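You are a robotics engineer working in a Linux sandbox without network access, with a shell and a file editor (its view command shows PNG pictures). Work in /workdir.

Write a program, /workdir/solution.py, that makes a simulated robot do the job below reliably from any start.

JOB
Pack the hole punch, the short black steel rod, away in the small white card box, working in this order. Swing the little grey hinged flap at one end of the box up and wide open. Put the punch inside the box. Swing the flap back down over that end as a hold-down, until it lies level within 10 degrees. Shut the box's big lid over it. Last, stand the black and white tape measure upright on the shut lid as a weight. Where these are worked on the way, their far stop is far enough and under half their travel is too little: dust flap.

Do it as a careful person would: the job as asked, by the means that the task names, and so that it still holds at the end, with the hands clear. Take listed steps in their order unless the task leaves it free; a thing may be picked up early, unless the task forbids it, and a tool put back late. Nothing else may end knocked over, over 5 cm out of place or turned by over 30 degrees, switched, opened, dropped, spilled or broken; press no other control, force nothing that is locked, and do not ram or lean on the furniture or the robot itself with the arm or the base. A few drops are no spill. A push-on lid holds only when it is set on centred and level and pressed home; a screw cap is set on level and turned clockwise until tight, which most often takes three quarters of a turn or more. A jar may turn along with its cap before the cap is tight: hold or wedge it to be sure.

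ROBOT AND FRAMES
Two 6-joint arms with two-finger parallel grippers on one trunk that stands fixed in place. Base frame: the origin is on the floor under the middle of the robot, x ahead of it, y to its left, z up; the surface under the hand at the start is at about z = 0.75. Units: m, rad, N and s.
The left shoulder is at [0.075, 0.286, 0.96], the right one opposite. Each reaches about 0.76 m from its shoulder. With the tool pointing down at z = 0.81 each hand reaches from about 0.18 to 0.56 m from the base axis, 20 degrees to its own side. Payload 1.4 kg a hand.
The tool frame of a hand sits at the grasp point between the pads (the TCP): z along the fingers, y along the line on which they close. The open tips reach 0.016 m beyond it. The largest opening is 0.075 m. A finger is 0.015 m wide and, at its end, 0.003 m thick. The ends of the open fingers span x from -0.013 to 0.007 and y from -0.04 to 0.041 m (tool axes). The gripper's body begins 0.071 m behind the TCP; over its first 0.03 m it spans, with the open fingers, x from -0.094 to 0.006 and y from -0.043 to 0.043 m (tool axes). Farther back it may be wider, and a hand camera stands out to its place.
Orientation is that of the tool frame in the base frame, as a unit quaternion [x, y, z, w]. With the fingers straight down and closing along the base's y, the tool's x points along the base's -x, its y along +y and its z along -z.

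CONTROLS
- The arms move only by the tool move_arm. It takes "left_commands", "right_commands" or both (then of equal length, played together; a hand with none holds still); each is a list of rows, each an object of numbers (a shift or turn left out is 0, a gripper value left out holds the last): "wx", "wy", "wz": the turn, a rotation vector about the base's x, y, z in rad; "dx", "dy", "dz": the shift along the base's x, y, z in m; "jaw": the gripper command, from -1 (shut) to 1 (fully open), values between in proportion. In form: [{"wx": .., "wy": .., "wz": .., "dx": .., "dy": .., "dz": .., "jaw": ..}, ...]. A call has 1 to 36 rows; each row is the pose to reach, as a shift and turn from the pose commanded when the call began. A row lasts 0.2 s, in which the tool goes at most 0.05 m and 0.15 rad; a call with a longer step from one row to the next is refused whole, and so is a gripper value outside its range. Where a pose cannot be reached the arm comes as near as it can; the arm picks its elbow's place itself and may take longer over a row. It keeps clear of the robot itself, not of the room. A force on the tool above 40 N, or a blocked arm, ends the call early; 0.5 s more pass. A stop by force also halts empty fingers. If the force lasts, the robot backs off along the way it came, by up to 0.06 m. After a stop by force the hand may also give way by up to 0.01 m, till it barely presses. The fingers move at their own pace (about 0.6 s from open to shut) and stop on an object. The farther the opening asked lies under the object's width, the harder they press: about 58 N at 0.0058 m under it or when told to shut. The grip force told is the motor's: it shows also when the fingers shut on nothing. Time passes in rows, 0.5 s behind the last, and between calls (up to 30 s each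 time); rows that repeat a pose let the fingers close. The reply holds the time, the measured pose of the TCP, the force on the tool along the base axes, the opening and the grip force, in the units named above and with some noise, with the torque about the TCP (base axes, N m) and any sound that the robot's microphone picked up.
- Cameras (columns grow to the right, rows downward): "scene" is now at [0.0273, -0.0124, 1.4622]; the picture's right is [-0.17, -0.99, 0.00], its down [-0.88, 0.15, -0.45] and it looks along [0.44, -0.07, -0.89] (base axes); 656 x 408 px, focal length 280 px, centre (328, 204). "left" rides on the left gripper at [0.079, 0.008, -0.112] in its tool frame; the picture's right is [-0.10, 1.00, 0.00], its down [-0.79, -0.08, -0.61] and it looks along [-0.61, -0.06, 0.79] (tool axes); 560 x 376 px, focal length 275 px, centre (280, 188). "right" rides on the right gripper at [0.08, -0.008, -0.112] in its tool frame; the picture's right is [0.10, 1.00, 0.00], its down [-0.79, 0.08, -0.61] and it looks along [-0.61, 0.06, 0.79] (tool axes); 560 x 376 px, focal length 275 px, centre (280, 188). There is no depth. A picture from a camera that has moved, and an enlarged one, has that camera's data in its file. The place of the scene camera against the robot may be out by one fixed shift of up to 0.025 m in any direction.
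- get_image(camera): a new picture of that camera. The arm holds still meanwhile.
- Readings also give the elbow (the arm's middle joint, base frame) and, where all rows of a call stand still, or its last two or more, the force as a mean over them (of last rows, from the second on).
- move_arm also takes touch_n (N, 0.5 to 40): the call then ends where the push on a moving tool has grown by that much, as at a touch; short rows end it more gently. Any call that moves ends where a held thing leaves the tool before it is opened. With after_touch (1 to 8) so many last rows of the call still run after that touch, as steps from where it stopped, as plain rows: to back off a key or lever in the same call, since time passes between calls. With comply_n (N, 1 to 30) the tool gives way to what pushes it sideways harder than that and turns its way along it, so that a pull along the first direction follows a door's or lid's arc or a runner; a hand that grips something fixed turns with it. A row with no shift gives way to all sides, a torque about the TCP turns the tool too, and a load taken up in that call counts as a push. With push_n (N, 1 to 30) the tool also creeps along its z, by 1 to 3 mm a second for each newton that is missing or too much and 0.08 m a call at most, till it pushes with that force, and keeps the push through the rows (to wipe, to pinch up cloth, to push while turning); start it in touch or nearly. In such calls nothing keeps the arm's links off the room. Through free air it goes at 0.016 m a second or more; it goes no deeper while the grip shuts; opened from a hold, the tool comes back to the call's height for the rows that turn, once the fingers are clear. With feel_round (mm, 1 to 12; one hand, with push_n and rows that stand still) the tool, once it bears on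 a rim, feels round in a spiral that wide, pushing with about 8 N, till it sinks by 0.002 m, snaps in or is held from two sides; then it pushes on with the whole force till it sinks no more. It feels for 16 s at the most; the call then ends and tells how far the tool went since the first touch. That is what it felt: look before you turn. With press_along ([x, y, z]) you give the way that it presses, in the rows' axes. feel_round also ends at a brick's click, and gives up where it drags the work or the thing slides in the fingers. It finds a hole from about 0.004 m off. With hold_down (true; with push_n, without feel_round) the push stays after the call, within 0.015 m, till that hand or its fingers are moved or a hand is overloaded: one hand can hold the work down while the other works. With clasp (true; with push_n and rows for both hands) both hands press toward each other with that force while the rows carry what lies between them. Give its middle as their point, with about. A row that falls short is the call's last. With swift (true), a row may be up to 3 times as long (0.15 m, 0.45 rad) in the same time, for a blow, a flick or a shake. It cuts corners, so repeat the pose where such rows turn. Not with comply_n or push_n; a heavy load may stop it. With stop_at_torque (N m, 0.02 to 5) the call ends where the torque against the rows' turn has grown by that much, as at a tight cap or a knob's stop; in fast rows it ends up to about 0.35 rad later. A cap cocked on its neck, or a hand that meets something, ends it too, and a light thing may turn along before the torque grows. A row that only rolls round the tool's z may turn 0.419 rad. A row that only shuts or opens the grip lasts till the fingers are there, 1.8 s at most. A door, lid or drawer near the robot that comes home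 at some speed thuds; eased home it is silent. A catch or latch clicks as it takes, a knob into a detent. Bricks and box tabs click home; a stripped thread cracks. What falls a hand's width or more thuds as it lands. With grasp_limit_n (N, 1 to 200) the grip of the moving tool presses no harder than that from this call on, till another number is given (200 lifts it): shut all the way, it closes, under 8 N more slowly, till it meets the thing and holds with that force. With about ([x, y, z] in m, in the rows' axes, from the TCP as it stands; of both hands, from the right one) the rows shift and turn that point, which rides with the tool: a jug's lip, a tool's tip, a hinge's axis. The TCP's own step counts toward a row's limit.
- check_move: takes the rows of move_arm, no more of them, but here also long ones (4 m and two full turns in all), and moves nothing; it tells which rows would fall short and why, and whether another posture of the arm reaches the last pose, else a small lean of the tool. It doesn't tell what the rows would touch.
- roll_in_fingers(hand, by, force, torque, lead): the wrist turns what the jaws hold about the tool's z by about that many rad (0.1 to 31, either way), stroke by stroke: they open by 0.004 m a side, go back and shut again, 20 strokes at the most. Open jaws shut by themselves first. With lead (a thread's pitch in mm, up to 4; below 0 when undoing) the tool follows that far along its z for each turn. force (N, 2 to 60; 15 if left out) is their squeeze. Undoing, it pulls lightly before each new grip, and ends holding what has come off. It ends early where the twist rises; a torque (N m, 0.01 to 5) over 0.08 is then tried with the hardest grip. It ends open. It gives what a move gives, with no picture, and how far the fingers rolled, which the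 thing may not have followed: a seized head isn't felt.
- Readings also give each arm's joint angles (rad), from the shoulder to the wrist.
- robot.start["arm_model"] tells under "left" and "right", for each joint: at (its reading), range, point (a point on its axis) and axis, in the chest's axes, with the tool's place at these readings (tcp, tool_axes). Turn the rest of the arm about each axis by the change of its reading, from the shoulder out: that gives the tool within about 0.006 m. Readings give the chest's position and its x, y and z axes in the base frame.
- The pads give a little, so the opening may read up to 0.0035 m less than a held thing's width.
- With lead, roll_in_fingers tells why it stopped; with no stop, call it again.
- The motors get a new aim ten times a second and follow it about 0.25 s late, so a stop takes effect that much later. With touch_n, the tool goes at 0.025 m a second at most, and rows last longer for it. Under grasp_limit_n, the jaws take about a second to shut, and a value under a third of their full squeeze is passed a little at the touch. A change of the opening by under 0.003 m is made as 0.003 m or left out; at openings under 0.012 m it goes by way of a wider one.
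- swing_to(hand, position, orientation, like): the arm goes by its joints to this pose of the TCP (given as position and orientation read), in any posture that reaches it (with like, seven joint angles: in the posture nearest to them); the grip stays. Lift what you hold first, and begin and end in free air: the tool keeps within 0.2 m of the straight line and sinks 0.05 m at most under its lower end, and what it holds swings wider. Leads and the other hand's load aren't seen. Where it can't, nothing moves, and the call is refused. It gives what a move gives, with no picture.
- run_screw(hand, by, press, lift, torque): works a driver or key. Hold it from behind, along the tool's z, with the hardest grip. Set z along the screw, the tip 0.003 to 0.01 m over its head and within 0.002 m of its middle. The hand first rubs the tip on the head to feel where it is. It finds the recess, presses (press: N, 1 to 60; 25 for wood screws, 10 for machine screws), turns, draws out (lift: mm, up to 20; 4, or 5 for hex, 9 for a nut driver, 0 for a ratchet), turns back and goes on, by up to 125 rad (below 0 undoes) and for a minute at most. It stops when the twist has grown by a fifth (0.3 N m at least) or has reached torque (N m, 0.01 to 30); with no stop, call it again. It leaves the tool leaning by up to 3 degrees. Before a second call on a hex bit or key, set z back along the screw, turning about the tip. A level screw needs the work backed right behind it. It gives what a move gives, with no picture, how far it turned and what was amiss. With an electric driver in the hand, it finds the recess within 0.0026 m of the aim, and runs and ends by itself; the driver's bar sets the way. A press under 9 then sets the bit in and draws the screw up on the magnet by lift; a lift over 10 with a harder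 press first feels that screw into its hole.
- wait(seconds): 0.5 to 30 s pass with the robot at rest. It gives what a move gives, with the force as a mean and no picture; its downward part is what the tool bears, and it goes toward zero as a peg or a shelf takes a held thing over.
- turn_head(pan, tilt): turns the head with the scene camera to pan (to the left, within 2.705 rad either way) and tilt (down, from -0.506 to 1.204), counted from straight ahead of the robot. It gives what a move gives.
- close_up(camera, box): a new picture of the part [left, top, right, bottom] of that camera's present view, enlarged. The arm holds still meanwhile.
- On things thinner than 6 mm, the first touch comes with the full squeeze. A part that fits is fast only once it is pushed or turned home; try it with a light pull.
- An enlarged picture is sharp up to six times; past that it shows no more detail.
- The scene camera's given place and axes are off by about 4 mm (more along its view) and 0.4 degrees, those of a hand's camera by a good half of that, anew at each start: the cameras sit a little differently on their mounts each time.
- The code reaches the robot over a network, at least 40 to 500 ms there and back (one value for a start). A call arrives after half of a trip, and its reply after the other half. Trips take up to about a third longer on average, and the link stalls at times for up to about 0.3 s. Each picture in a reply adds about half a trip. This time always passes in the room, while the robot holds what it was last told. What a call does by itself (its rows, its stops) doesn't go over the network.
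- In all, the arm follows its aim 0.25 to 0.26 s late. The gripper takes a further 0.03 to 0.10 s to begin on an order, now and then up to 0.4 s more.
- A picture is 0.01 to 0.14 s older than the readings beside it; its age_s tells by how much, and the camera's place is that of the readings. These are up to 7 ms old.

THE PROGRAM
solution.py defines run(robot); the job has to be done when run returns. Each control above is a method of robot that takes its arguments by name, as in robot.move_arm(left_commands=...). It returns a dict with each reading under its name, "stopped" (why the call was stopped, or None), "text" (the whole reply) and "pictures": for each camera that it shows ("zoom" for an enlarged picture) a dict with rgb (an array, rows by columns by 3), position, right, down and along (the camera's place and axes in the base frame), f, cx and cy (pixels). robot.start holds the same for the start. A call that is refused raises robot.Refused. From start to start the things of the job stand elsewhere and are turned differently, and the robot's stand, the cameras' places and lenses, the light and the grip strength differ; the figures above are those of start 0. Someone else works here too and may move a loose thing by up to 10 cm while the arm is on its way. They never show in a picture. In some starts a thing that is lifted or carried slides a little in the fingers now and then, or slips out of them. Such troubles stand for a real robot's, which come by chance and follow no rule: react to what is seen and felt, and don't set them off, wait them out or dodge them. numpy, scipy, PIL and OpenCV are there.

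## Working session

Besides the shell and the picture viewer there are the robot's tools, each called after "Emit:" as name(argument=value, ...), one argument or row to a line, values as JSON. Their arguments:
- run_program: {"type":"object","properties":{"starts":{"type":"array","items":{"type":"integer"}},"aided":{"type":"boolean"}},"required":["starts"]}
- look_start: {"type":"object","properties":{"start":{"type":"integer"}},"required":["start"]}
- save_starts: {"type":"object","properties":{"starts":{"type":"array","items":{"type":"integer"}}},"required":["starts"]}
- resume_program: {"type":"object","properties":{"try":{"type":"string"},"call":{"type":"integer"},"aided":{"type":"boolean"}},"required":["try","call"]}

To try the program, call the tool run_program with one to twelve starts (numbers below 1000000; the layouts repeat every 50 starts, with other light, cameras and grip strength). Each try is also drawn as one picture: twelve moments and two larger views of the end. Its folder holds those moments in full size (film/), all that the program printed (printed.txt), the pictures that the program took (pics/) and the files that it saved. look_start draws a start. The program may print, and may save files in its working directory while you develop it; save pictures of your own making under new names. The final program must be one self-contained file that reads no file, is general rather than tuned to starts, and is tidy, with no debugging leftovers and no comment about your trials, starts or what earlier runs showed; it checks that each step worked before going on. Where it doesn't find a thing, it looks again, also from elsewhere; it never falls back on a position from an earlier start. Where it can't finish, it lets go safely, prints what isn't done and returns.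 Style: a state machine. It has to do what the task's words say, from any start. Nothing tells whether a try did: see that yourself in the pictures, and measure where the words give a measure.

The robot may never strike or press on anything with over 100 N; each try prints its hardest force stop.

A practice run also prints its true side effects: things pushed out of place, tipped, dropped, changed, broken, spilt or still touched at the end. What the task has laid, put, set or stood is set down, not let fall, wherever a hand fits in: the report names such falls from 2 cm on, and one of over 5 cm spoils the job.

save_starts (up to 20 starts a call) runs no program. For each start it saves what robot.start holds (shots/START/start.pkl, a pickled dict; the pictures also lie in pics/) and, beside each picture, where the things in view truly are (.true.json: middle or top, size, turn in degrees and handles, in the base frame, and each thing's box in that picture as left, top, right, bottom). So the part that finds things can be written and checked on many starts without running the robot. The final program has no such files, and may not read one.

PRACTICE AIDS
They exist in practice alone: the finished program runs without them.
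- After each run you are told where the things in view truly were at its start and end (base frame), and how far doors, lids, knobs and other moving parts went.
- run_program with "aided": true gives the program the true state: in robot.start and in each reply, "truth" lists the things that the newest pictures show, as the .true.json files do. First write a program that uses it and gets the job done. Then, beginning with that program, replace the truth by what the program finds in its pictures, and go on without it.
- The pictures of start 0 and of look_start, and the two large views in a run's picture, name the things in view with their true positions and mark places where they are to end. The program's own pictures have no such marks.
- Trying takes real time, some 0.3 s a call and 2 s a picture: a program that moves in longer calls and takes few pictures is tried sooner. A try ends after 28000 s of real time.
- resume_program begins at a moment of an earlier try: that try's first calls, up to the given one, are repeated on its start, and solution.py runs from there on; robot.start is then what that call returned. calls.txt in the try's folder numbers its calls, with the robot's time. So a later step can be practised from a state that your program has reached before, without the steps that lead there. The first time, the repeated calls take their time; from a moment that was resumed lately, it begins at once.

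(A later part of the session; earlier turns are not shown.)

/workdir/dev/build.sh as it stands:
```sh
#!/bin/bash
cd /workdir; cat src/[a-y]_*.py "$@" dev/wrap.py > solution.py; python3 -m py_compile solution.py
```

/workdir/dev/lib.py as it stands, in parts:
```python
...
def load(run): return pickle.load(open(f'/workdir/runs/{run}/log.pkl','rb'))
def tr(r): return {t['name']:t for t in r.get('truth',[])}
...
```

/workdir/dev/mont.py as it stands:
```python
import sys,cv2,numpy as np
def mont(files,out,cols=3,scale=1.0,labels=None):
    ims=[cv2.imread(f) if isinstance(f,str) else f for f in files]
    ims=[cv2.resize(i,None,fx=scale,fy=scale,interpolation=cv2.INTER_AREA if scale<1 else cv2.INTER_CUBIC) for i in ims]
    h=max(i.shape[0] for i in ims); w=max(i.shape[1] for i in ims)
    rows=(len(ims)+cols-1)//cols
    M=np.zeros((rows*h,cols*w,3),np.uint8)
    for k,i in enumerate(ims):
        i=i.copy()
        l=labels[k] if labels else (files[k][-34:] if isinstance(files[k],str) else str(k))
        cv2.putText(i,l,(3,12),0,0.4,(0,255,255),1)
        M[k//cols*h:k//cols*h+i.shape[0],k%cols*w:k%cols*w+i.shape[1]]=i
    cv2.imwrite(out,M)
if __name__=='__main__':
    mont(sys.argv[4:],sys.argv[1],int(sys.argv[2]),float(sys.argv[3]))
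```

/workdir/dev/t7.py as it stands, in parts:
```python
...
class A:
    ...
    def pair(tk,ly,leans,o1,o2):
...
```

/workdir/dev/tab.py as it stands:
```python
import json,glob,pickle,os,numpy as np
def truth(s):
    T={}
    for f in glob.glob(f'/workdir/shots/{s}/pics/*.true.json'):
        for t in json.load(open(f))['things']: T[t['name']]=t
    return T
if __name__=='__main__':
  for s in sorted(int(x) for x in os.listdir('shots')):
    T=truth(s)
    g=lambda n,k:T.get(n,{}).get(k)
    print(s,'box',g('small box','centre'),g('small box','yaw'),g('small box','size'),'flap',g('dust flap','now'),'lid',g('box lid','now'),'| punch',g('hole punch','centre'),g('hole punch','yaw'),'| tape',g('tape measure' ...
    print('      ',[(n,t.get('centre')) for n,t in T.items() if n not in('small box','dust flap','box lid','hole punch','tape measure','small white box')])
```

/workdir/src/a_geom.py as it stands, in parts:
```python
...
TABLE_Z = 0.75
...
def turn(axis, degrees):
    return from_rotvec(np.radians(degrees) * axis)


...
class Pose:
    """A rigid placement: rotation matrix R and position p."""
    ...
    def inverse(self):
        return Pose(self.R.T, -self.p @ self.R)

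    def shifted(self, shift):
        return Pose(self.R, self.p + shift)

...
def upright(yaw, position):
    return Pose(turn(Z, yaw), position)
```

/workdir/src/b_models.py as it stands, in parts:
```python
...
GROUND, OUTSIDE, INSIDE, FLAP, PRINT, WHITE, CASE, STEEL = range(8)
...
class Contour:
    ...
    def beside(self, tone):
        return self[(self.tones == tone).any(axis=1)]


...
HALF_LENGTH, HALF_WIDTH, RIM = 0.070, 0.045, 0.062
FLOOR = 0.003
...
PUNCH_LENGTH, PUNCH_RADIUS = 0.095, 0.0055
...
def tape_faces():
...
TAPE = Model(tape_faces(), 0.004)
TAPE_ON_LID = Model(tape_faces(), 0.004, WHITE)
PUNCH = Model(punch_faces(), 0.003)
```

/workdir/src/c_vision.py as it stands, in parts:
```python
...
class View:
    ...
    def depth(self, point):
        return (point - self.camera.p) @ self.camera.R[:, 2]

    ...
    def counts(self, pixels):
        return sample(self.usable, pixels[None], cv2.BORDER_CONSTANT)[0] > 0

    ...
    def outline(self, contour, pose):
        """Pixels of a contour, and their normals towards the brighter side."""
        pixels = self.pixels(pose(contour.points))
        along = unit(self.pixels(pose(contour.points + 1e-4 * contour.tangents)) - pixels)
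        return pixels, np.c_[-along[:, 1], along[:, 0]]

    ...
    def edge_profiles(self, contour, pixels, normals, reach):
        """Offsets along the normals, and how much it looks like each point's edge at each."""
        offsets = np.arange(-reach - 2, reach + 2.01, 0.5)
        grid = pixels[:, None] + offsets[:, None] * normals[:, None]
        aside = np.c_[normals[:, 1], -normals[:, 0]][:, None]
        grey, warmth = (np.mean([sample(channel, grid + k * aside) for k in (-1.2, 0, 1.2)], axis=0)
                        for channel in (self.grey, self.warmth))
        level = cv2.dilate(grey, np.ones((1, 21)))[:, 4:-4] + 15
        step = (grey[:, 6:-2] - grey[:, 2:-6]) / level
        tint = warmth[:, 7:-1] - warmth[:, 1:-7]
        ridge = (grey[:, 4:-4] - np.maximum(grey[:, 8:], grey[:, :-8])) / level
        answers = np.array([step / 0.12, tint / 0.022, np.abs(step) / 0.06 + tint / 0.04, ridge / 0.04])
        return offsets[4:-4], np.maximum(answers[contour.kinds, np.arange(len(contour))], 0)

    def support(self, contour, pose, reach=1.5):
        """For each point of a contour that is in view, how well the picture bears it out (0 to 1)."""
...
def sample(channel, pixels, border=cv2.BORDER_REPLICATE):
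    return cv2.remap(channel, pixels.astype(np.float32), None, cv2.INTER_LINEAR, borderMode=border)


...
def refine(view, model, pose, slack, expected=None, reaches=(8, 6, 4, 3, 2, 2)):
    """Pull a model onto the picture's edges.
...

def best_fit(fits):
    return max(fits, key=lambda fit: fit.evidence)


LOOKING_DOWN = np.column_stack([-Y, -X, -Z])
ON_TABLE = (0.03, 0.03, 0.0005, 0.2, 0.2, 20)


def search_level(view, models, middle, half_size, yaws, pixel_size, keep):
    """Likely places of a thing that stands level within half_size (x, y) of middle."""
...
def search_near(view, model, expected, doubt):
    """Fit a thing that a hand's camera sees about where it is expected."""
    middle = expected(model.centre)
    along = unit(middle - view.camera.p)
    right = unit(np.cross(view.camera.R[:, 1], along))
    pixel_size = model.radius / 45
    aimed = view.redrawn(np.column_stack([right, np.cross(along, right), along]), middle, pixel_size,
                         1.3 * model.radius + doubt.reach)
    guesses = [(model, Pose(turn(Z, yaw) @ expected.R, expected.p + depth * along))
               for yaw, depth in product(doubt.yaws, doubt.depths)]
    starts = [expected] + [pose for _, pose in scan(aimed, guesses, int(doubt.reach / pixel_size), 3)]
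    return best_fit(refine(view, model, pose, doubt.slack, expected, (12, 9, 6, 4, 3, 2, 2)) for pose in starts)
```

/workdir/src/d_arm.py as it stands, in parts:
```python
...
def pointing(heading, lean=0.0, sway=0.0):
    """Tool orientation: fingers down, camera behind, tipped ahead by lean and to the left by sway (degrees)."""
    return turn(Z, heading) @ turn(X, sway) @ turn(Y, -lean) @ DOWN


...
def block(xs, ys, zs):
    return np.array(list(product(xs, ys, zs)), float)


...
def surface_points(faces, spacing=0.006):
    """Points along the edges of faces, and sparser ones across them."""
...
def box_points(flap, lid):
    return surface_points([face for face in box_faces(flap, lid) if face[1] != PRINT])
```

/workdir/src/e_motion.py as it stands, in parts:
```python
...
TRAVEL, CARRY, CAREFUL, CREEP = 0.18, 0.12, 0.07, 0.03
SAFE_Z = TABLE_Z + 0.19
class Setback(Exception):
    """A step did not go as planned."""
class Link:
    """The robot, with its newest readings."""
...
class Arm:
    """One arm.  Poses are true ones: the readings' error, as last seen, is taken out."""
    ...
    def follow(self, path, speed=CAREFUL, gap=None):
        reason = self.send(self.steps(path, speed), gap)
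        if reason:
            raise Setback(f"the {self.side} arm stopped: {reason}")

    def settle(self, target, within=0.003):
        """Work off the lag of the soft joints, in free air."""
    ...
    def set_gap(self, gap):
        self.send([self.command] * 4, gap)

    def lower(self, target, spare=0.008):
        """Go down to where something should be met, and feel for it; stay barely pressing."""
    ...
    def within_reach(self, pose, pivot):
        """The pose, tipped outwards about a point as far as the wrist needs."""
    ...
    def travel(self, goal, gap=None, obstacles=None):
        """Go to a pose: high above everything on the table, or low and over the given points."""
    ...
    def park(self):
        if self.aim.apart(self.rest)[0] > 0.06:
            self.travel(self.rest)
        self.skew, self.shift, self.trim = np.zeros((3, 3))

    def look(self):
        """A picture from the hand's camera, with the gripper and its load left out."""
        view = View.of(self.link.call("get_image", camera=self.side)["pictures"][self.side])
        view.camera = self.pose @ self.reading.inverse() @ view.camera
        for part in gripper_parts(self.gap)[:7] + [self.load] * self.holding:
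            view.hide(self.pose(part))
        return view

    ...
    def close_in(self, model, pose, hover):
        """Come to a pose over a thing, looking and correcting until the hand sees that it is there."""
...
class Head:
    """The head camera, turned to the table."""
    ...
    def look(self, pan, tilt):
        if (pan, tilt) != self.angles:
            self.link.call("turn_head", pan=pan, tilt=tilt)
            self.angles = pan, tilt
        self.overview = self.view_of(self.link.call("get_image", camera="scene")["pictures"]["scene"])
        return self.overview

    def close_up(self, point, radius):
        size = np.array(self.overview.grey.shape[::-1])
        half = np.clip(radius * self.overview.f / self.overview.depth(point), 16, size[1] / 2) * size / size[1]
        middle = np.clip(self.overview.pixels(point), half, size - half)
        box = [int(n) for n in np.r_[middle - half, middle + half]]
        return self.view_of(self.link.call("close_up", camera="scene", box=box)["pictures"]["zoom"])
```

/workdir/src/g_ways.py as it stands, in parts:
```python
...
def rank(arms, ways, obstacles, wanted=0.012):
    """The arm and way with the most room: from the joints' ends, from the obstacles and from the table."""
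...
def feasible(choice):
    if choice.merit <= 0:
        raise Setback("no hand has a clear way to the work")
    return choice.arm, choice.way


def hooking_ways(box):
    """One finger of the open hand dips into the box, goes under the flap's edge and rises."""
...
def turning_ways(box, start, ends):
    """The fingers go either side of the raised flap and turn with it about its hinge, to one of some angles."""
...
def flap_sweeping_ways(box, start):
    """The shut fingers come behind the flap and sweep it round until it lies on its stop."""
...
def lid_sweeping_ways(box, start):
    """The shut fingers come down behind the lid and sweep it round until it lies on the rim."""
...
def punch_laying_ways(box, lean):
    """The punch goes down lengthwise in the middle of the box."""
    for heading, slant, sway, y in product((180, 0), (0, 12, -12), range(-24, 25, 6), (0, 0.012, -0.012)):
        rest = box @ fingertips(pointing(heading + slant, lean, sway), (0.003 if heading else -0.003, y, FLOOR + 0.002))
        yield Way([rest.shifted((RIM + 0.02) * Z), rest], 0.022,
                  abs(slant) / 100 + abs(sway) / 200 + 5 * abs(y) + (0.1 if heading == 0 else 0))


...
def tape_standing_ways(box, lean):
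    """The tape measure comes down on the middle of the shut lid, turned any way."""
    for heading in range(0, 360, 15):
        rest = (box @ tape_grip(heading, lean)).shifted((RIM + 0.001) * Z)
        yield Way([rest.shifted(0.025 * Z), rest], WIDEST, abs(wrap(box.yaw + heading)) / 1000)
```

```bash
cd /workdir && sed -i 's/if face\[1\] != PRINT\])/if face[1] not in (INSIDE, PRINT)])/' src/d_arm.py && python3 dev/t7.py | cut -d'|' -f2 | sort | uniq -c
cat > src/f_scene.py <<'E'

# ------------------------------------------------------------------ what is on the table

HEAD_ANGLES = ((0.0, 1.05), (0.5, 1.0), (-0.5, 1.0))
LID_GUESSES = (110, 0, 30, 60, 88, 132)
TAPE_POINTS = surface_points(tape_faces())


def level(pose, height):
    return upright(pose.yaw, (*pose.p[:2], height))


def is_dark_on_plain_ground(fit):
    """Tells the punch from a streak of warm colour at the edge of something else."""
    pixels, inward = fit.view.outline(fit.model.contour(fit.view.eye(fit.pose)).beside(STEEL), fit.pose)
    step = inward * fit.view.f / fit.view.depth(fit.pose.p)
    inside, outside = sample(fit.view.grey, np.array([pixels + 0.003 * step, pixels - 0.008 * step])) + 10
    dim, bright = np.percentile(outside, (20, 70))
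    return np.median(inside) < 1.25 * np.median(outside) and bright < 1.5 * dim


def hinge_angle(view, box, models, tone, rest):
    """Of box models by the angle of one part, the angle borne out best by the edges that the rest doesn't explain."""
    eye = view.eye(box)
    explained = cKDTree(view.pixels(box(rest.contour(eye).points)))
    apart = 0.003 * view.f / view.depth(box.p)
    evidence = {}
    for angle, model in models.items():
        contour = model.contour(eye).beside(tone)
        contour = contour[explained.query(view.pixels(box(contour.points)))[0] > apart]
        evidence[angle] = sum((view.support(contour, box, reach) - 0.45).sum() for reach in (0.5, 1.5))
    print('  angle', sorted(((round(e, 1), a) for a, e in evidence.items()), reverse=True)[:4])
    return max(evidence, key=evidence.get)


class Scene:
    """Where the things were last seen, and the angles of the box's flap and lid in degrees."""

    def __init__(self, head, arms):
        self.head, self.arms = head, arms
        self.box = self.flap = self.lid = self.punch = self.tape = None

    @property
    def box_model(self):
        return box_model(self.flap, self.lid)

    def tape_points(self):
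        return self.tape(TAPE_POINTS) if self.tape else np.zeros((0, 3))

    def obstacles(self, with_flap=True):
        return np.vstack([self.box(box_points(self.flap if with_flap else None, self.lid)), self.tape_points()])

    def overviews(self, thorough):
        """Pictures of the table: from the head, then from the head turned aside, then from the hands."""
        for angles in HEAD_ANGLES if thorough else HEAD_ANGLES[:1]:
            yield self.head.look(*angles)
        if thorough and not any(arm.holding for arm in self.arms):
            for arm, heading in product(self.arms, (0, -25, 25)):
                place = arm.linkage.base + turn(Z, heading) @ (0.33, 0, 0)
                arm.travel(Pose(pointing(heading, 15), (*place[:2], SAFE_Z + 0.05)), 0.0)
                view = arm.look()
                arm.park()
                yield view

    def examine(self, models, place, yaws, view=None):
        """The best fit of some models near a place, in a new close-up unless a view is given."""
        size = models[0].radius
        view = view or self.head.close_up(place + models[0].centre[2] * Z, max(size + 0.03, 0.09))
        slack = (0.04, 0.04, 0.004 if self.box else 0.02, 0.3, 0.3, 20)
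        fit = best_fit(refine(view, model, pose, slack)
                       for model, pose in search_level(view, models, place, (0.03, 0.03), yaws, size / 45, 6))
        print('  examine', fit.pose.p.round(3), round(fit.pose.yaw), round(fit.score, 2), keep=(fit, None, None))
        return fit

    def sightings(self, models, last, height, yaws, thorough=True):
        """Close fits of a thing: where it was, and then wherever an overview shows something like it."""
        if last:
            yield self.examine(models, np.r_[last.p[:2], height], yaws)
        for view in self.overviews(thorough):
            likely = search_level(view, models, np.array([0.44, 0, height]), (0.27, 0.58), yaws, 0.0025, 8)
            tried = []
            for fit in sorted((refine(view, model, pose, ON_TABLE, reaches=(3, 2, 2)) for model, pose in likely),
                              key=lambda fit: -fit.evidence):
                if len(tried) < 4 and all(fit.pose.apart(other)[0] > 0.03 for other in tried):
                    tried.append(fit.pose)
                    yield self.examine(models, fit.pose.p, yaws, None if view is self.head.overview else view)

    def find_box(self):
        models = [box_model(None, lid) for lid in LID_GUESSES]
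        yaws = self.box.yaw + np.arange(-48, 49, 8) if self.box else range(0, 360, 8)
        fit = next((fit for fit in self.sightings(models, self.box, TABLE_Z, yaws) if fit.score > 0.6), None)
        if not fit:
            raise Setback("the box is not to be seen")
        if not self.box:
            self.head.height_error += fit.pose.p[2] - TABLE_Z
        steady = (0.01, 0.01, 0.004, 0.3, 0.3, 5)
        guess = LID_GUESSES[models.index(fit.model)]
        angles = range(max(guess - 24, 0), guess + 25, 2)
        self.lid = hinge_angle(fit.view, fit.pose, {a: box_model(None, a) for a in angles}, WHITE, box_model(None, None))
        fit = refine(fit.view, box_model(None, self.lid), fit.pose, steady)
        self.box, self.flap = level(fit.pose, TABLE_Z), None
        if self.lid > 70:
            view = self.head.close_up(self.box((HALF_LENGTH - 0.025, 0, RIM)), 0.07)
            pose = refine(view, self.box_model, self.box, steady, reaches=(14, 10, 7, 4, 3, 2)).pose
            models = {a: box_model(a, self.lid) for a in range(-5, 131, 3)}
            self.flap = hinge_angle(view, pose, models, FLAP, self.box_model)
        print('  BOX', self.box.p.round(3), round(self.box.yaw, 1), 'flap', self.flap, 'lid', self.lid, round(fit.score, 2), round(fit.pose.p[2], 4))

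    def find_punch(self):
        height = TABLE_Z + PUNCH_RADIUS
        for fit in self.sightings([PUNCH], self.punch, height, range(0, 360, 10)):
            if fit.score > 0.65 and is_dark_on_plain_ground(fit):
                self.punch = level(fit.pose, height)
                return
        raise Setback("the punch is not to be seen")

    def find_tape(self, thorough=True):
        fits = self.sightings([TAPE], self.tape, TABLE_Z, range(0, 360, 12), thorough)
        self.tape = next((level(fit.pose, TABLE_Z) for fit in fits if fit.score > 0.7), None)

    def tape_stands_on_lid(self):
        fit = self.examine([TAPE_ON_LID], self.box(RIM * Z), range(0, 360, 12))
        return fit.score > 0.7 and (np.abs(self.box.inverse()(fit.pose.p)[:2]) < (0.045, 0.025)).all()

E
cat > src/h_job.py <<'E'

# ------------------------------------------------------------------ the job

class State(Enum):
    START = auto()
    CHECK = auto()
    RAISE_FLAP = auto()
    OPEN_FLAP = auto()
    TAKE_PUNCH = auto()
    LAY_PUNCH = auto()
    CLOSE_FLAP = auto()
    SHUT_LID = auto()
    TAKE_TAPE = auto()
    STAND_TAPE = auto()
    RECOVER = auto()
    GIVE_UP = auto()
    END = auto()


class Job:
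    """The state machine.  Each state has a method of its name, which gives the next state."""

    def __init__(self, robot):
        link = Link(robot)
        self.arms = [Arm(link, "left", Pose(pointing(50, 10), (0.19, 0.48, 1.02))),
                     Arm(link, "right", Pose(pointing(-10, 10), (0.21, -0.35, 1.03)))]
        self.scene = Scene(Head(link), self.arms)
        self.tries = Counter()
        self.punch_inside = self.tape_set_down = False
        self.carrier = self.lean = self.taken_from = None

    def run(self):
        state = State.START
        while state is not State.END:
            self.tries[state] += 1
            if self.tries[state] > (40 if state in (State.CHECK, State.RECOVER) else 3):
                state = State.GIVE_UP
            print(' STATE', state.name)
            try:
                state = getattr(self, state.name.lower())()
            except Setback as setback:
                print(f"{state.name}: {setback}")
                state = State.RECOVER

    def start(self):
        for arm in self.arms:
            arm.park()
        self.scene.find_box()
        self.scene.find_tape(thorough=False)
        return self.next_step()

    def check(self):
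        for arm in self.arms:
            arm.park()
        self.scene.find_box()
        return self.next_step()

    def next_step(self):
        scene = self.scene
        if not self.punch_inside:
            if scene.flap < 40:
                return State.RAISE_FLAP
            return State.OPEN_FLAP if scene.flap < 118 else State.TAKE_PUNCH
        if scene.flap is not None and scene.flap > 5:
            return State.CLOSE_FLAP
        if scene.lid > 2:
            return State.SHUT_LID
        return State.END if self.tape_set_down and scene.tape_stands_on_lid() else State.TAKE_TAPE

    def reach(self, choice, model, pose, distance):
        """Bring the chosen hand, by way of a look from some distance, to the beginning of its way."""
        arm, way = feasible(choice)
        print('  way', arm.side, round(choice.merit, 2), round(way.cost, 2))
        hover, middle = way.path[0], pose(model.centre)
        outlook = Pose(hover.R, middle - hover.R @ (0.04 - 0.35 * distance, 0, distance))
        arm.travel(arm.within_reach(outlook, middle), way.gap)
        arm.close_in(model, pose, hover)
        return arm, way.path

    def reach_box(self, ways, obstacles):
        return self.reach(rank(self.arms, ways, obstacles, 0.008), self.scene.box_model, self.scene.box, 0.14)

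    def raise_flap(self):
        arm, path = self.reach_box(hooking_ways(self.scene.box), self.scene.obstacles(with_flap=False))
        arm.follow(path[1:], CREEP)
        return State.CHECK

    def open_flap(self):
        scene = self.scene
        arm, path = self.reach_box(turning_ways(scene.box, scene.flap, (137, 115, 95)), scene.obstacles(with_flap=False))
        arm.follow(path[1:2], CREEP)
        arm.set_gap(0.004)
        arm.follow(path[2:-1], 0.05)
        arm.set_gap(0.02)
        arm.follow(path[-1:])
        return State.CHECK

    def take(self, model, pose, leans, taking_ways, placing_ways, obstacles, distance):
        options = [(rank([arm], taking_ways(pose, lean), obstacles),
                    rank([arm], placing_ways(self.scene.box, lean), obstacles), lean)
                   for lean, arm in product(leans, self.arms)]
        taking, _, self.lean = max(options, key=lambda option: round(min(option[0].merit, option[1].merit), 1))
        self.carrier, self.taken_from = self.reach(taking, model, pose, distance)
        return self.carrier, self.taken_from

    def take_punch(self):
        scene = self.scene
        scene.find_punch()
        arm, (hover, grip) = self.take(PUNCH, scene.punch, PUNCH_LEANS, punch_taking_ways, punch_laying_ways,
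                                       scene.obstacles(), 0.09)
        arm.lower(grip)
        arm.follow([arm.pose.shifted(0.002 * Z)])
        arm.set_gap(0.0)
        if not 0.005 < arm.gap < 0.018:
            raise Setback("the fingers did not close on the punch")
        arm.load = (grip.inverse() @ scene.punch)(PUNCH.corners)
        arm.follow([hover])
        return State.LAY_PUNCH

    def lay_punch(self):
        scene = self.scene
        arm, way = feasible(rank([self.carrier], punch_laying_ways(scene.box, self.lean), scene.obstacles()))
        hover, rest = way.path
        outlook = Pose(hover.R @ turn(Y, self.lean - 5), hover.p + 0.035 * Z)
        outlook = arm.within_reach(outlook, outlook.p)
        arm.travel(outlook, obstacles=scene.obstacles())
        arm.close_in(scene.box_model, scene.box, hover)
        arm.lower(rest)
        arm.load = None
        arm.set_gap(way.gap)
        arm.follow([hover, outlook])
        view = arm.look()
        floor = scene.box(block(np.arange(-0.062, 0.063, 0.002), np.arange(-0.038, 0.039, 0.002), (FLOOR,)))
        pixels = view.pixels(floor)
        grey = sample(view.grey, pixels[view.counts(pixels)][None])[0]
        dark = (grey < 0.5 * np.median(grey)).sum() * 0.002 ** 2
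        print('  dark', dark, len(grey) / len(floor))
        self.punch_inside = dark > 0.0002
        return State.CHECK

    def close_flap(self):
        scene = self.scene
        arm, path = self.reach_box(flap_sweeping_ways(scene.box, scene.flap), scene.obstacles(with_flap=False))
        arm.follow(path[1:-1], CREEP)
        arm.follow(path[-1:])
        return State.CHECK

    def shut_lid(self):
        scene = self.scene
        arm, path = self.reach_box(lid_sweeping_ways(scene.box, scene.lid), scene.tape_points())
        arm.follow(path[1:-1], 0.04)
        arm.follow(path[-1:])
        return State.CHECK

    def take_tape(self):
        scene = self.scene
        scene.find_tape()
        if not scene.tape:
            raise Setback("the tape measure is not to be seen")
        arm, (hover, grip) = self.take(TAPE, scene.tape, TAPE_LEANS, tape_taking_ways, tape_standing_ways,
                                       scene.box(box_points(None, 0)), 0.12)
        arm.follow([grip])
        arm.settle(grip)
        arm.set_gap(0.0)
        if not 0.025 < arm.gap < 0.044:
            raise Setback("the fingers did not close on the tape measure")
        arm.load = (grip.inverse() @ scene.tape)(TAPE.corners)
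        arm.look()
        return State.STAND_TAPE

    def stand_tape(self):
        scene = self.scene
        obstacles = scene.box(box_points(None, 0))
        arm, way = feasible(rank([self.carrier], tape_standing_ways(scene.box, self.lean), obstacles))
        hover, rest = way.path
        arm.travel(hover.shifted(0.015 * Z), obstacles=obstacles)
        arm.close_in(scene.box_model, scene.box, hover)
        arm.lower(rest)
        arm.load, self.tape_set_down = None, True
        arm.set_gap(way.gap)
        arm.follow([rest.shifted(0.05 * Z)])
        return State.CHECK

    def recover(self):
        arm = self.carrier
        if arm and arm.holding:
            arm.travel(self.taken_from[0].shifted(0.02 * Z), obstacles=self.scene.box(box_points(self.scene.flap, self.scene.lid)))
            self.scene.find_box()
            return State.STAND_TAPE if self.punch_inside else State.LAY_PUNCH
        for arm in self.arms:
            arm.load = None
        return State.CHECK

    def give_up(self):
        print("not done")
        return State.END


def run(robot):
    Job(robot).run()
E
cat > dev/wrap.py <<'E'


import pickle as _pickle, time as _time
_run = run
class _Proxy:
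    def __init__(s, r):
        s._r = r; s.start = r.start; s.Refused = r.Refused; s.L = [('start', {}, r.start)]
    def __getattr__(s, n):
        def f(**kw):
            r = getattr(s._r, n)(**kw); s.L.append((n, kw, r)); return r
        return f
_notes = []; _kept = []
_print = print
def run(robot):
    global print
    p = _Proxy(robot)
    def print(*a, keep=None, **k):
        _notes.append(f'[{len(p.L)-1}] ' + ' '.join(map(str, a)).replace('np.float64', '').replace('np.float32', ''))
        if keep:
            fit, exp, doubt = keep; v = fit.view; c = fit.model.contour(v.eye(fit.pose))
            _kept.append(dict(i=len(p.L)-1, note=_notes[-1], cam=(v.camera.R, v.camera.p), usable=np.packbits(v.usable), pose=(fit.pose.R, fit.pose.p), exp=exp and (exp.R, exp.p), doubt=doubt and tuple(doubt), px=v.pixels(fit.pose(c.points)), kinds=c.kinds, score=fit.score))
        if not str(a[0]).startswith(' '): _print(_notes[-1][:150])
    t0 = _time.time()
    try: _run(p)
    finally:
        _notes.append(f'real {_time.time()-t0:.0f} cpu {_time.process_time():.0f}')
        _pickle.dump(p.L, open('log.pkl', 'wb')); _pickle.dump(_kept, open('fits.pkl', 'wb')); open('notes.txt', 'w').write('\n'.join(_notes) + '\n')
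E
cat > dev/fv.py <<'E'
# fits montage: RUN out cols scale [idx...]
from lib import *
run,out,cols,scale=sys.argv[1:5]; idx=[int(a) for a in sys.argv[5:]]
L=load(run); K=pickle.load(open(f'/workdir/runs/{run}/fits.pkl','rb')); ims=[];lab=[]
for k in K:
    if idx and k['i'] not in idx: continue
    j=k['i']
    while not L[j][2].get('pictures'): j-=1
    im=np.ascontiguousarray(list(L[j][2]['pictures'].values())[0]['rgb'][...,::-1])
    for p,kd in zip(k['px'],k['kinds']): cv2.circle(im,tuple(np.round(np.clip(p,-999,2000)*4).astype(int).tolist()),5,[(0,0,255),(0,255,0),(255,0,255),(255,128,0)][kd],-1,cv2.LINE_AA,2)
    ims.append(im); lab.append(f"{k['i']} {k['score']:.2f}")
mont(ims,out,int(cols),float(scale),lab)
E
dev/build.sh; df -h /workdir | tail -1; du -sh runs/008_start14
```

```text
      1  12 r 1.00/0.00 r 0.68/0.00 
      2  20 l 0.58/0.42 l 0.61/0.10 
      1  20 r 1.00/0.00 r 0.29/0.12 
      1  20 r 1.00/0.00 r 0.41/0.24 
      1  20 r 1.00/0.00 r 0.42/0.21 
      1  20 r 1.00/0.00 r 0.43/0.10 
     31  20 r 1.00/0.00 r 0.68/0.00 
/dev/vda        252G  1.7G   80G   3% /
38M	runs/008_start14
```

Emit:
run_program(
  starts=[14],
  aided=true,
)

```text
start 14: the program crashed; ended at 54 s after 31 calls; force stops 0; side effects: none; picture: runs/009_start14/film.png
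truly, at the start (base frame, m): dust flap middle [0.368, -0.088, 0.812], turned to -0.0 degrees (shut -5.0, open 130.0); hole punch middle [0.382, -0.227, 0.756], turned 0.0 degrees; small white box top [0.372, -0.034, 0.753], turned -96.0 degrees; box lid middle [0.436, -0.041, 0.86], turned to 110.0 degrees (shut 0.0, open 150.0); tape measure middle [0.401, 0.314, 0.783], turned 161.0 degrees; small box middle [0.372, -0.034, 0.781], turned -96.0 degrees; wrist strap tab middle [0.55, 0.057, 0.753], turned -90.0 degrees; strap end middle [0.55, 0.024, 0.752], turned to 0.0 degrees (shut -70.0, open 70.0); marking pen middle [0.313, 0.4, 0.755], turned -90.0 degrees; new wrist strap middle [0.55, -0.066, 0.752]; polish sponge middle [0.555, -0.34, 0.766]
truly, at the end (base frame, m): dust flap middle [0.359, -0.116, 0.824], turned to 130.0 degrees (shut -5.0, open 130.0); hole punch middle [0.382, -0.227, 0.756], turned 0.0 degrees; small white box top [0.376, -0.038, 0.753], turned -104.0 degrees; box lid middle [0.441, -0.054, 0.859], turned to 113.4 degrees (shut 0.0, open 150.0); tape measure middle [0.401, 0.314, 0.783], turned 161.0 degrees; small box middle [0.376, -0.038, 0.781], turned -104.0 degrees; marking pen middle [0.313, 0.4, 0.755], turned -90.0 degrees; polish sponge middle [0.555, -0.34, 0.766]
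truly, parts that move: dust flap turns from -5 (shut) to 130 (open) degrees: -0 at the start, -0 to 130 on the way, 130 at the end; box lid turns from 0 (shut) to 150 (open) degrees: 110 at the start, 110 to 113.4 on the way, 113.4 at the end; strap end turns from -70 (shut) to 70 (open) degrees: 0 at the start, 0 to 0 on the way, 0 at the end
Traceback (most recent call last):
  File "solution.py", line 1284, in run
    try: _run(p)
         ~~~~^^^
  File "solution.py", line 1260, in run
    Job(robot).run()
    ~~~~~~~~~~~~~~^^
  File "solution.py", line 1100, in run
    state = getattr(self, state.name.lower())()
  File "solution.py", line 1116, in check
    return self.next_step()
           ~~~~~~~~~~~~~~^^
  File "solution.py", line 1121, in next_step
    if scene.flap < 40:
       ^^^^^^^^^^^^^^^
TypeError: '<' not supported between instances of 'NoneType' and 'int'
```

```bash
cd /workdir && python3 dev/tl.py 009_start14 | cut -c1-200; tail -1 runs/009_start14/notes.txt; python3 dev/fv.py 009_start14 dev/m1.png 3 1
```

```text
0 start  box=([0.372,-0.034,0.781],-96.0,0) flap=-0.0 lid=110.0 punch=([0.382,-0.227,0.756],0.0,88) measure=([0.401,0.314,0.783],161.0,1)
   [0]  STATE START
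1 l t3.2 n13 [0.19,0.479,1.019] e[0,-1,-1] F[2,1,2] g75.0/0  
2 r t4.6 n4 [0.208,-0.35,1.03] e[-2,0,0] F[0,-2,2] g75.0/0  
   [5]   examine [ 0.374 -0.032  0.771] -96 0.98
   [5]   angle [((92.0), 110), ((81.2), 104), ((37.1), 108), ((31.4), 112)]
   [6]   angle [((33.5), 1), ((33.4), -2), ((30.5), -5), ((28.9), 4)]
   [6]   BOX [ 0.374 -0.032  0.75 ] -96.2 flap 1 lid 110 0.98 0.7704
   [8]   examine [0.407 0.317 0.747] 161 0.92
   [8]  STATE RAISE_FLAP
   [8]   way left 1.0 0.0
9 l t16.6 n17 [0.316,0.055,0.914] e[1,-1,4] F[-1,2,3] g75.0/0  
   [10]   align left [ -8.5 -10.9   4.8] [-1.9  1.7  1.7] 0.9 0.77
11 l t18.6 n6 [0.36,-0.07,0.87] e[0,3,-2] F[-3,2,2] g75.0/0  
   [12]   align left [ 2.8 -1.1 -1.5] [-0.5  0.2 -0.3] 0.85 0.54
13 l t19.6 n1 [0.361,-0.072,0.868] e[-2,2,-2] F[-2,3,1] g75.0/0  
14 l t20.4 n1 [0.364,-0.074,0.873] e[-1,1,1] F[-3,2,0] g75.0/0  
15 l t25.6 n23 [0.359,-0.112,0.885] e[-1,3,-10] F[2,1,-3] g75.0/0   box=([0.371,-0.04,0.781],-97.0,0) flap=58.8
   [15]  STATE CHECK
16 l t30.9 n24 [0.19,0.471,1.021] e[2,-1,-2] F[1,0,-2] g75.0/0  
   [17]   examine [ 0.373 -0.039  0.75 ] -97 0.98
   [17]   angle [((92.1), 110), ((82.6), 104), ((38.2), 108), ((34.9), 112)]
   [18]   angle [((30.2), 58), ((28.3), 61), ((0.0), 88), ((0.0), 85)]
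   [18]   BOX [ 0.373 -0.039  0.75 ] -96.8 flap 58 lid 110 0.98 0.75
   [18]  STATE OPEN_FLAP
   [18]   way right 0.9 0.1
19 r t34.5 n13 [0.304,0.011,0.934] e[-1,0,1] F[-2,-2,1] g30.2/0  
   [20]   align right [-12.7  -3.5   2.1] [-0.8  2.8  3. ] 0.88 0.65
21 r t36.5 n6 [0.362,-0.075,0.873] e[0,2,1] F[-2,-2,0] g30.2/0  
   [22]   align right [ 3. -2. -3.] [-0.4  0.2 -0.5] 0.93 0.51
23 r t37.5 n1 [0.364,-0.078,0.871] e[-2,1,1] F[-4,-5,-1] g30.2/0  
24 r t39.5 n7 [0.361,-0.097,0.834] e[-1,2,-2] F[0,3,0] g30.2/0  
25 r t41.0 n4 [0.361,-0.098,0.835] e[-2,1,-1] F[-1,-1,0] g4.5/0  
26 r t46.4 n24 [0.36,-0.127,0.836] e[0,1,0] F[-2,2,0] g4.5/0   box=([0.371,-0.044,0.781],-96.0,0) flap=121.3
27 r t48.5 n5 [0.36,-0.131,0.833] e[2,2,2] F[2,0,0] g4.5/0   box=([0.376,-0.023,0.799],-99.0,16) flap=130.0 lid=113.3
28 r t50.1 n4 [0.361,-0.131,0.833] e[2,2,2] F[-1,1,1] g20.5/0   box=([0.377,-0.029,0.782],-102.0,1) lid=113.4
29 r t51.3 n3 [0.353,-0.158,0.857] e[-3,0,-5] F[-1,2,-5] g20.5/0   box=([0.376,-0.038,0.781],-104.0,0)
   [29]  STATE CHECK
30 r t54.3 n12 [0.207,-0.352,1.027] e[1,3,-4] F[1,1,-2] g20.5/0  
   [31]   examine [ 0.378 -0.036  0.749] -104 0.84
   [31]   angle [((0.0), 0), ((-1.5), 8), ((-3.1), 2), ((-3.7), 6)]
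   [31]   BOX [ 0.378 -0.036  0.75 ] -104.0 flap None lid 0 0.84 0.7488
real 53 cpu 7
```

View /workdir/dev/m1.png

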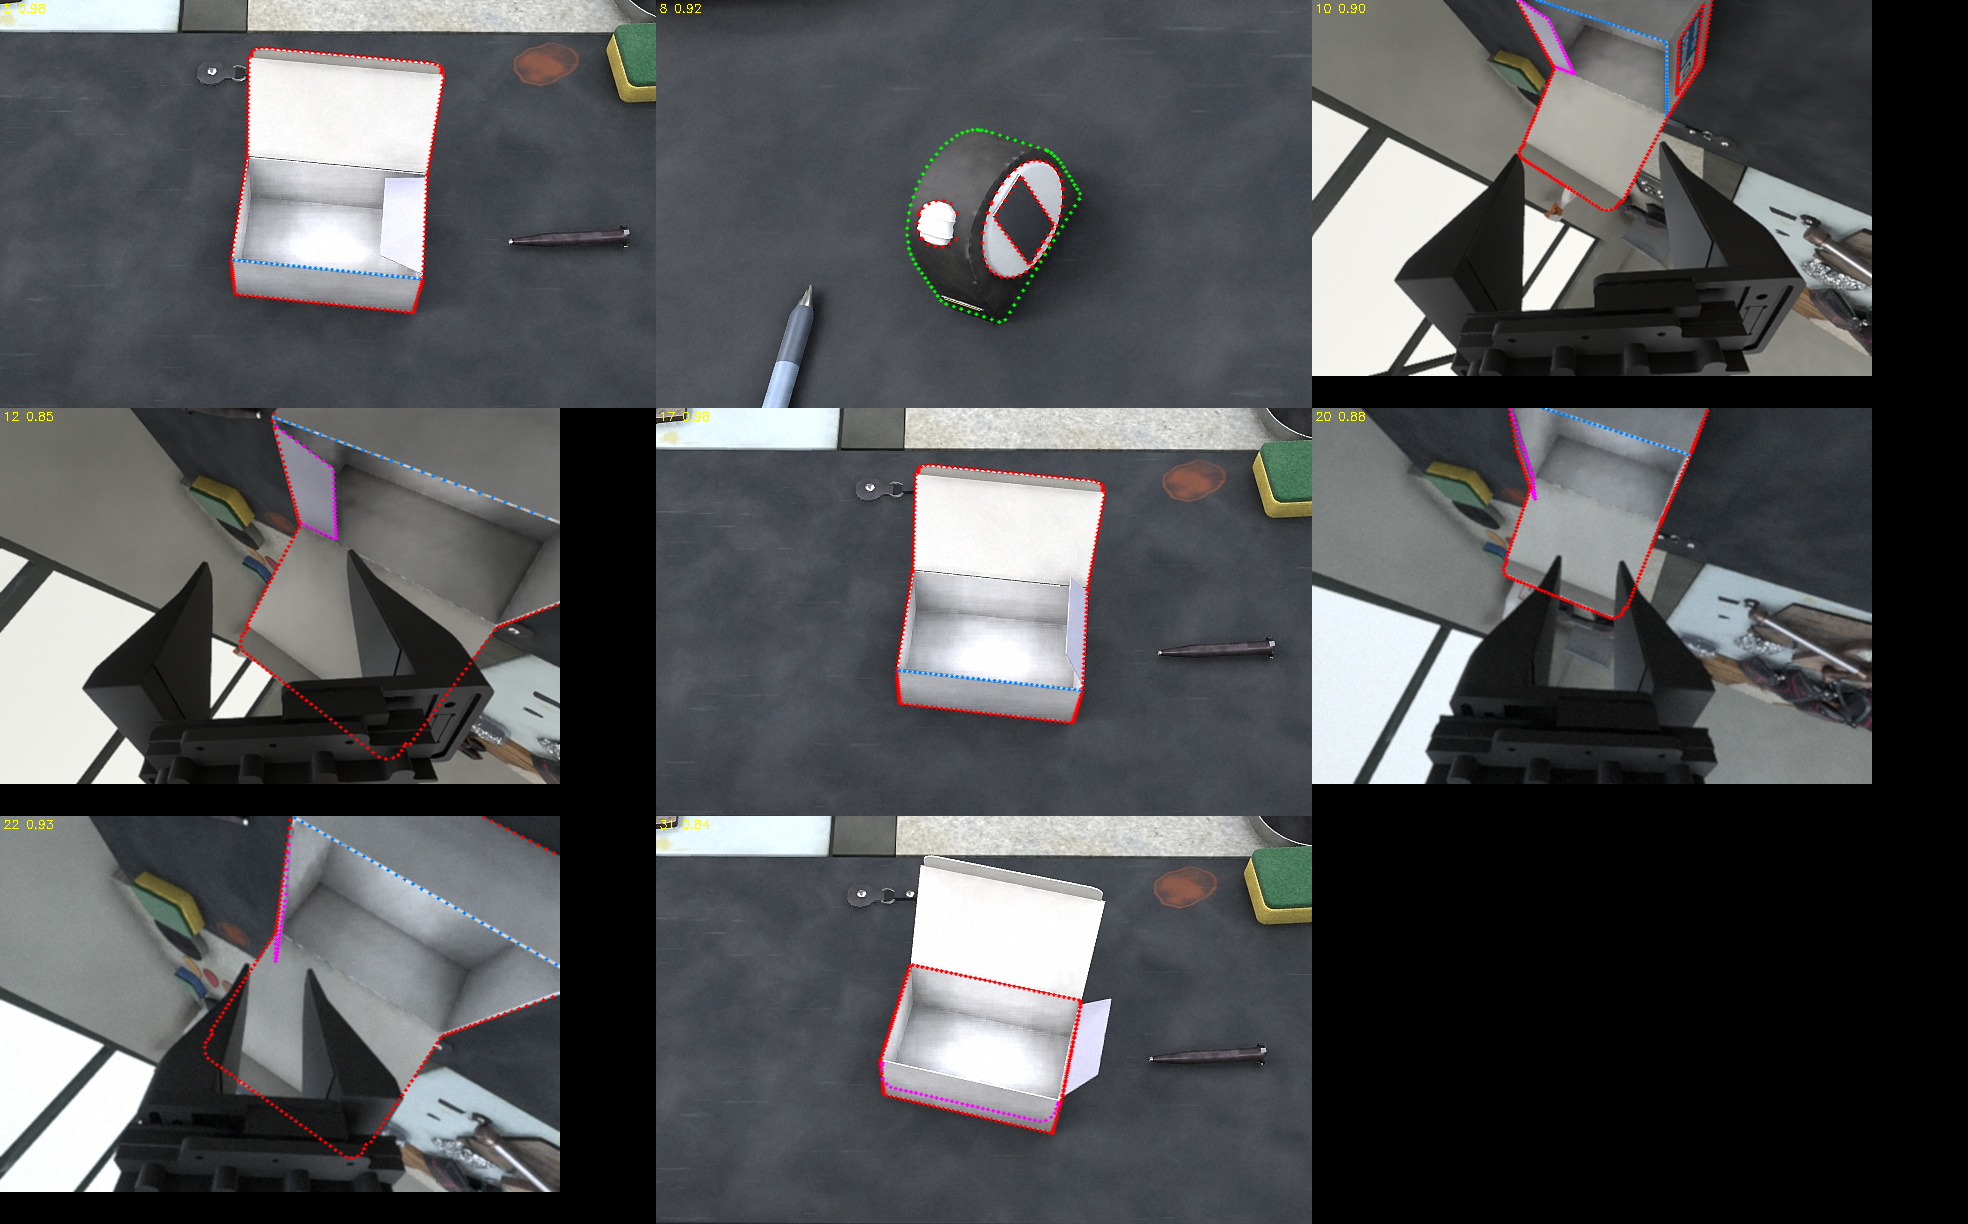

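```bash
cd /workdir && python3 - <<'E'
p='src/c_vision.py'; s=open(p).read()
s=s.replace('''        tint = warmth''','''        lasting = np.minimum(step, (grey[:, 8:] - grey[:, :-8]) / level)
        tint = warmth''').replace("np.array([step / 0.12,","np.array([lasting / 0.12,")
open(p,'w').write(s)
p='src/f_scene.py'; s=open(p).read()
a=s.index('    def examine'); b=s.index('    def find_punch')
s=s[:a]+'''    def examine(self, models, place, yaws, view=None):
        """Fits of some models near a place, the best first, in a new close-up unless a view is given."""
        size = models[0].radius
        view = view or self.head.close_up(place + models[0].centre[2] * Z, max(size + 0.03, 0.09))
        slack = (0.04, 0.04, 0.004 if self.box else 0.02, 0.3, 0.3, 20)
        fits = distinct(refine(view, model, pose, slack)
                        for model, pose in search_level(view, models, place, (0.03, 0.03), yaws, size / 45, 8))
        print('  examine', fits[0].pose.p.round(3), round(fits[0].pose.yaw), round(fits[0].score, 2), keep=(fits[0], None, None))
        return fits

    def sightings(self, models, last, height, yaws, thorough=True):
        """Close fits of a thing: where it was, and then wherever an overview shows something like it."""
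        if last:
            yield self.examine(models, np.r_[last.p[:2], height], yaws)
        for view in self.overviews(thorough):
            likely = search_level(view, models, np.array([0.44, 0, height]), (0.27, 0.58), yaws, 0.0025, 10)
            fits = (refine(view, model, pose, ON_TABLE, reaches=(3, 2, 2)) for model, pose in likely)
            for fit in distinct(fits, (0.03, np.inf))[:4]:
                yield self.examine(models, fit.pose.p, yaws, None if view is self.head.overview else view)

    def find_box(self):
        yaws = self.box.yaw + np.arange(-48, 49, 8) if self.box else range(0, 360, 8)
        for fits in self.sightings([box_model(None, lid) for lid in LID_GUESSES], self.box, TABLE_Z, yaws):
            fit, lid = max((with_lid_fitted(fit) for fit in fits[:3]), key=lambda pair: pair[0].evidence)
            if fit.score > 0.65:
                break
        else:
            raise Setback("the box is not to be seen")
        if not self.box:
            self.head.height_error = fit.pose.p[2] - TABLE_Z
        self.box, self.flap, self.lid = level(fit.pose, TABLE_Z), None, lid
        if lid > 70:
            view = self.head.close_up(self.box((HALF_LENGTH - 0.025, 0, RIM)), 0.07)
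            pose = refine(view, self.box_model, self.box, STEADY, reaches=(14, 10, 7, 4, 3, 2)).pose
            models = {angle: box_model(angle, lid) for angle in range(-5, 131, 3)}
            self.flap = hinge_angle(view, pose, models, FLAP, self.box_model)
        print('  BOX', self.box.p.round(3), round(self.box.yaw, 1), 'flap', self.flap, 'lid', self.lid, round(fit.score, 2), round(fit.pose.p[2], 4))

'''+s[b:]
s=s.replace('''class Scene:''','''def with_lid_fitted(fit):
    """A fit of the box made anew with the lid at the angle that the picture shows, and that angle."""
    models = {angle: box_model(None, angle) for angle in range(0, 151, 2)}
    lid = hinge_angle(fit.view, fit.pose, models, WHITE, box_model(None, None))
    return refine(fit.view, models[lid], fit.pose, STEADY), lid


class Scene:''')
s=s.replace("for fit in self.sightings([PUNCH]","for fit, *_ in self.sightings([PUNCH]").replace("for fit in fits if fit.score > 0.7","for fit, *_ in fits if fit.score > 0.7").replace("range(0, 360, 12))\n        return fit","range(0, 360, 12))[0]\n        return fit")
s=s.replace("    print('  angle', sorted(((round(e, 1), a) for a, e in evidence.items()), reverse=True)[:4])\n","    if tone == FLAP: print('  angle', sorted(((round(e), a) for a, e in evidence.items()), reverse=True)[:5])\n")
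open(p,'w').write(s)
p='src/c_vision.py'; s=open(p).read()
s=s.replace('''def best_fit(fits):
    return max(fits, key=lambda fit: fit.evidence)
''','''def distinct(fits, least=(0.005, 0.1)):
    """The fits, best first, without those within some distance and angle of a better one."""
    kept = []
    for fit in sorted(fits, key=lambda fit: -fit.evidence):
        if all(np.greater(fit.pose.apart(other.pose), least).any() for other in kept):
            kept.append(fit)
    return kept
''').replace("return best_fit(refine(view, model, pose, doubt.slack, expected, (12, 9, 6, 4, 3, 2, 2)) for pose in starts)","return distinct(refine(view, model, pose, doubt.slack, expected, (12, 9, 6, 4, 3, 2, 2)) for pose in starts)[0]")
s=s.replace("ON_TABLE = (0.03, 0.03, 0.0005, 0.2, 0.2, 20)\n","ON_TABLE = (0.03, 0.03, 0.0005, 0.2, 0.2, 20)\nSTEADY = (0.01, 0.01, 0.006, 0.3, 0.3, 5)\n")
open(p,'w').write(s)
p='src/h_job.py'; s=open(p).read()
s=s.replace("(137, 115, 95)","(130, 112, 95)").replace("way.path[0], pose(model.centre)","way.path[0], pose.p + min(model.centre[2], 0.035) * Z")
open(p,'w').write(s)
E
cat > dev/sm.py <<'E'
# compact summary of runs: states, box estimates vs truth, aligns
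from lib import *
import re
for d in sorted(glob.glob(f'/workdir/runs/{sys.argv[1]}*'),key=os.path.getmtime):
    run=os.path.basename(d); L=load(run); notes=open(d+'/notes.txt').read().splitlines(); out=[run+' '+notes[-1]]
    for t in notes[:-1]:
        i=int(t[1:t.index(']')]); w=t.split()[1:]; T=tr(L[i][2])
        if w[0]=='STATE':
            if w[1] not in('CHECK','START'): out.append(f'\n {i} {w[1]}')
        elif w[0]=='way': out.append(f'{w[1][0]}{w[2]}')
        elif w[0]=='align':
            a=[np.array(x.split(),float) for x in re.findall(r'\[([^\]]*)\]',t)[1:]]
            out.append(f'({np.linalg.norm(a[0]):.0f}mm {np.linalg.norm(a[1]):.0f}d {w[-2][1:]})')
        elif w[0]=='BOX':
            k=w.index('flap'); s=f'f{w[k+1]} l{w[k+3]} s{w[k+4][1:]}'
            if T: s+=f" [{T.get('dust flap',{}).get('now')} {T.get('box lid',{}).get('now')} {np.round(np.array(T['small box']['centre'][:2])*1000).astype(int).tolist()} {T['small box']['yaw']:.0f}]".replace(', ',',')
            out.append(s)
        elif w[0]=='lower': out.append(f'low{w[2]}{w[3][0]}')
        elif w[0] in('examine','angle'): pass
        else: out.append(' '.join(w)[:110])
    print(' '.join(out))
E
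dev/build.sh
```

```text
(no output)
```

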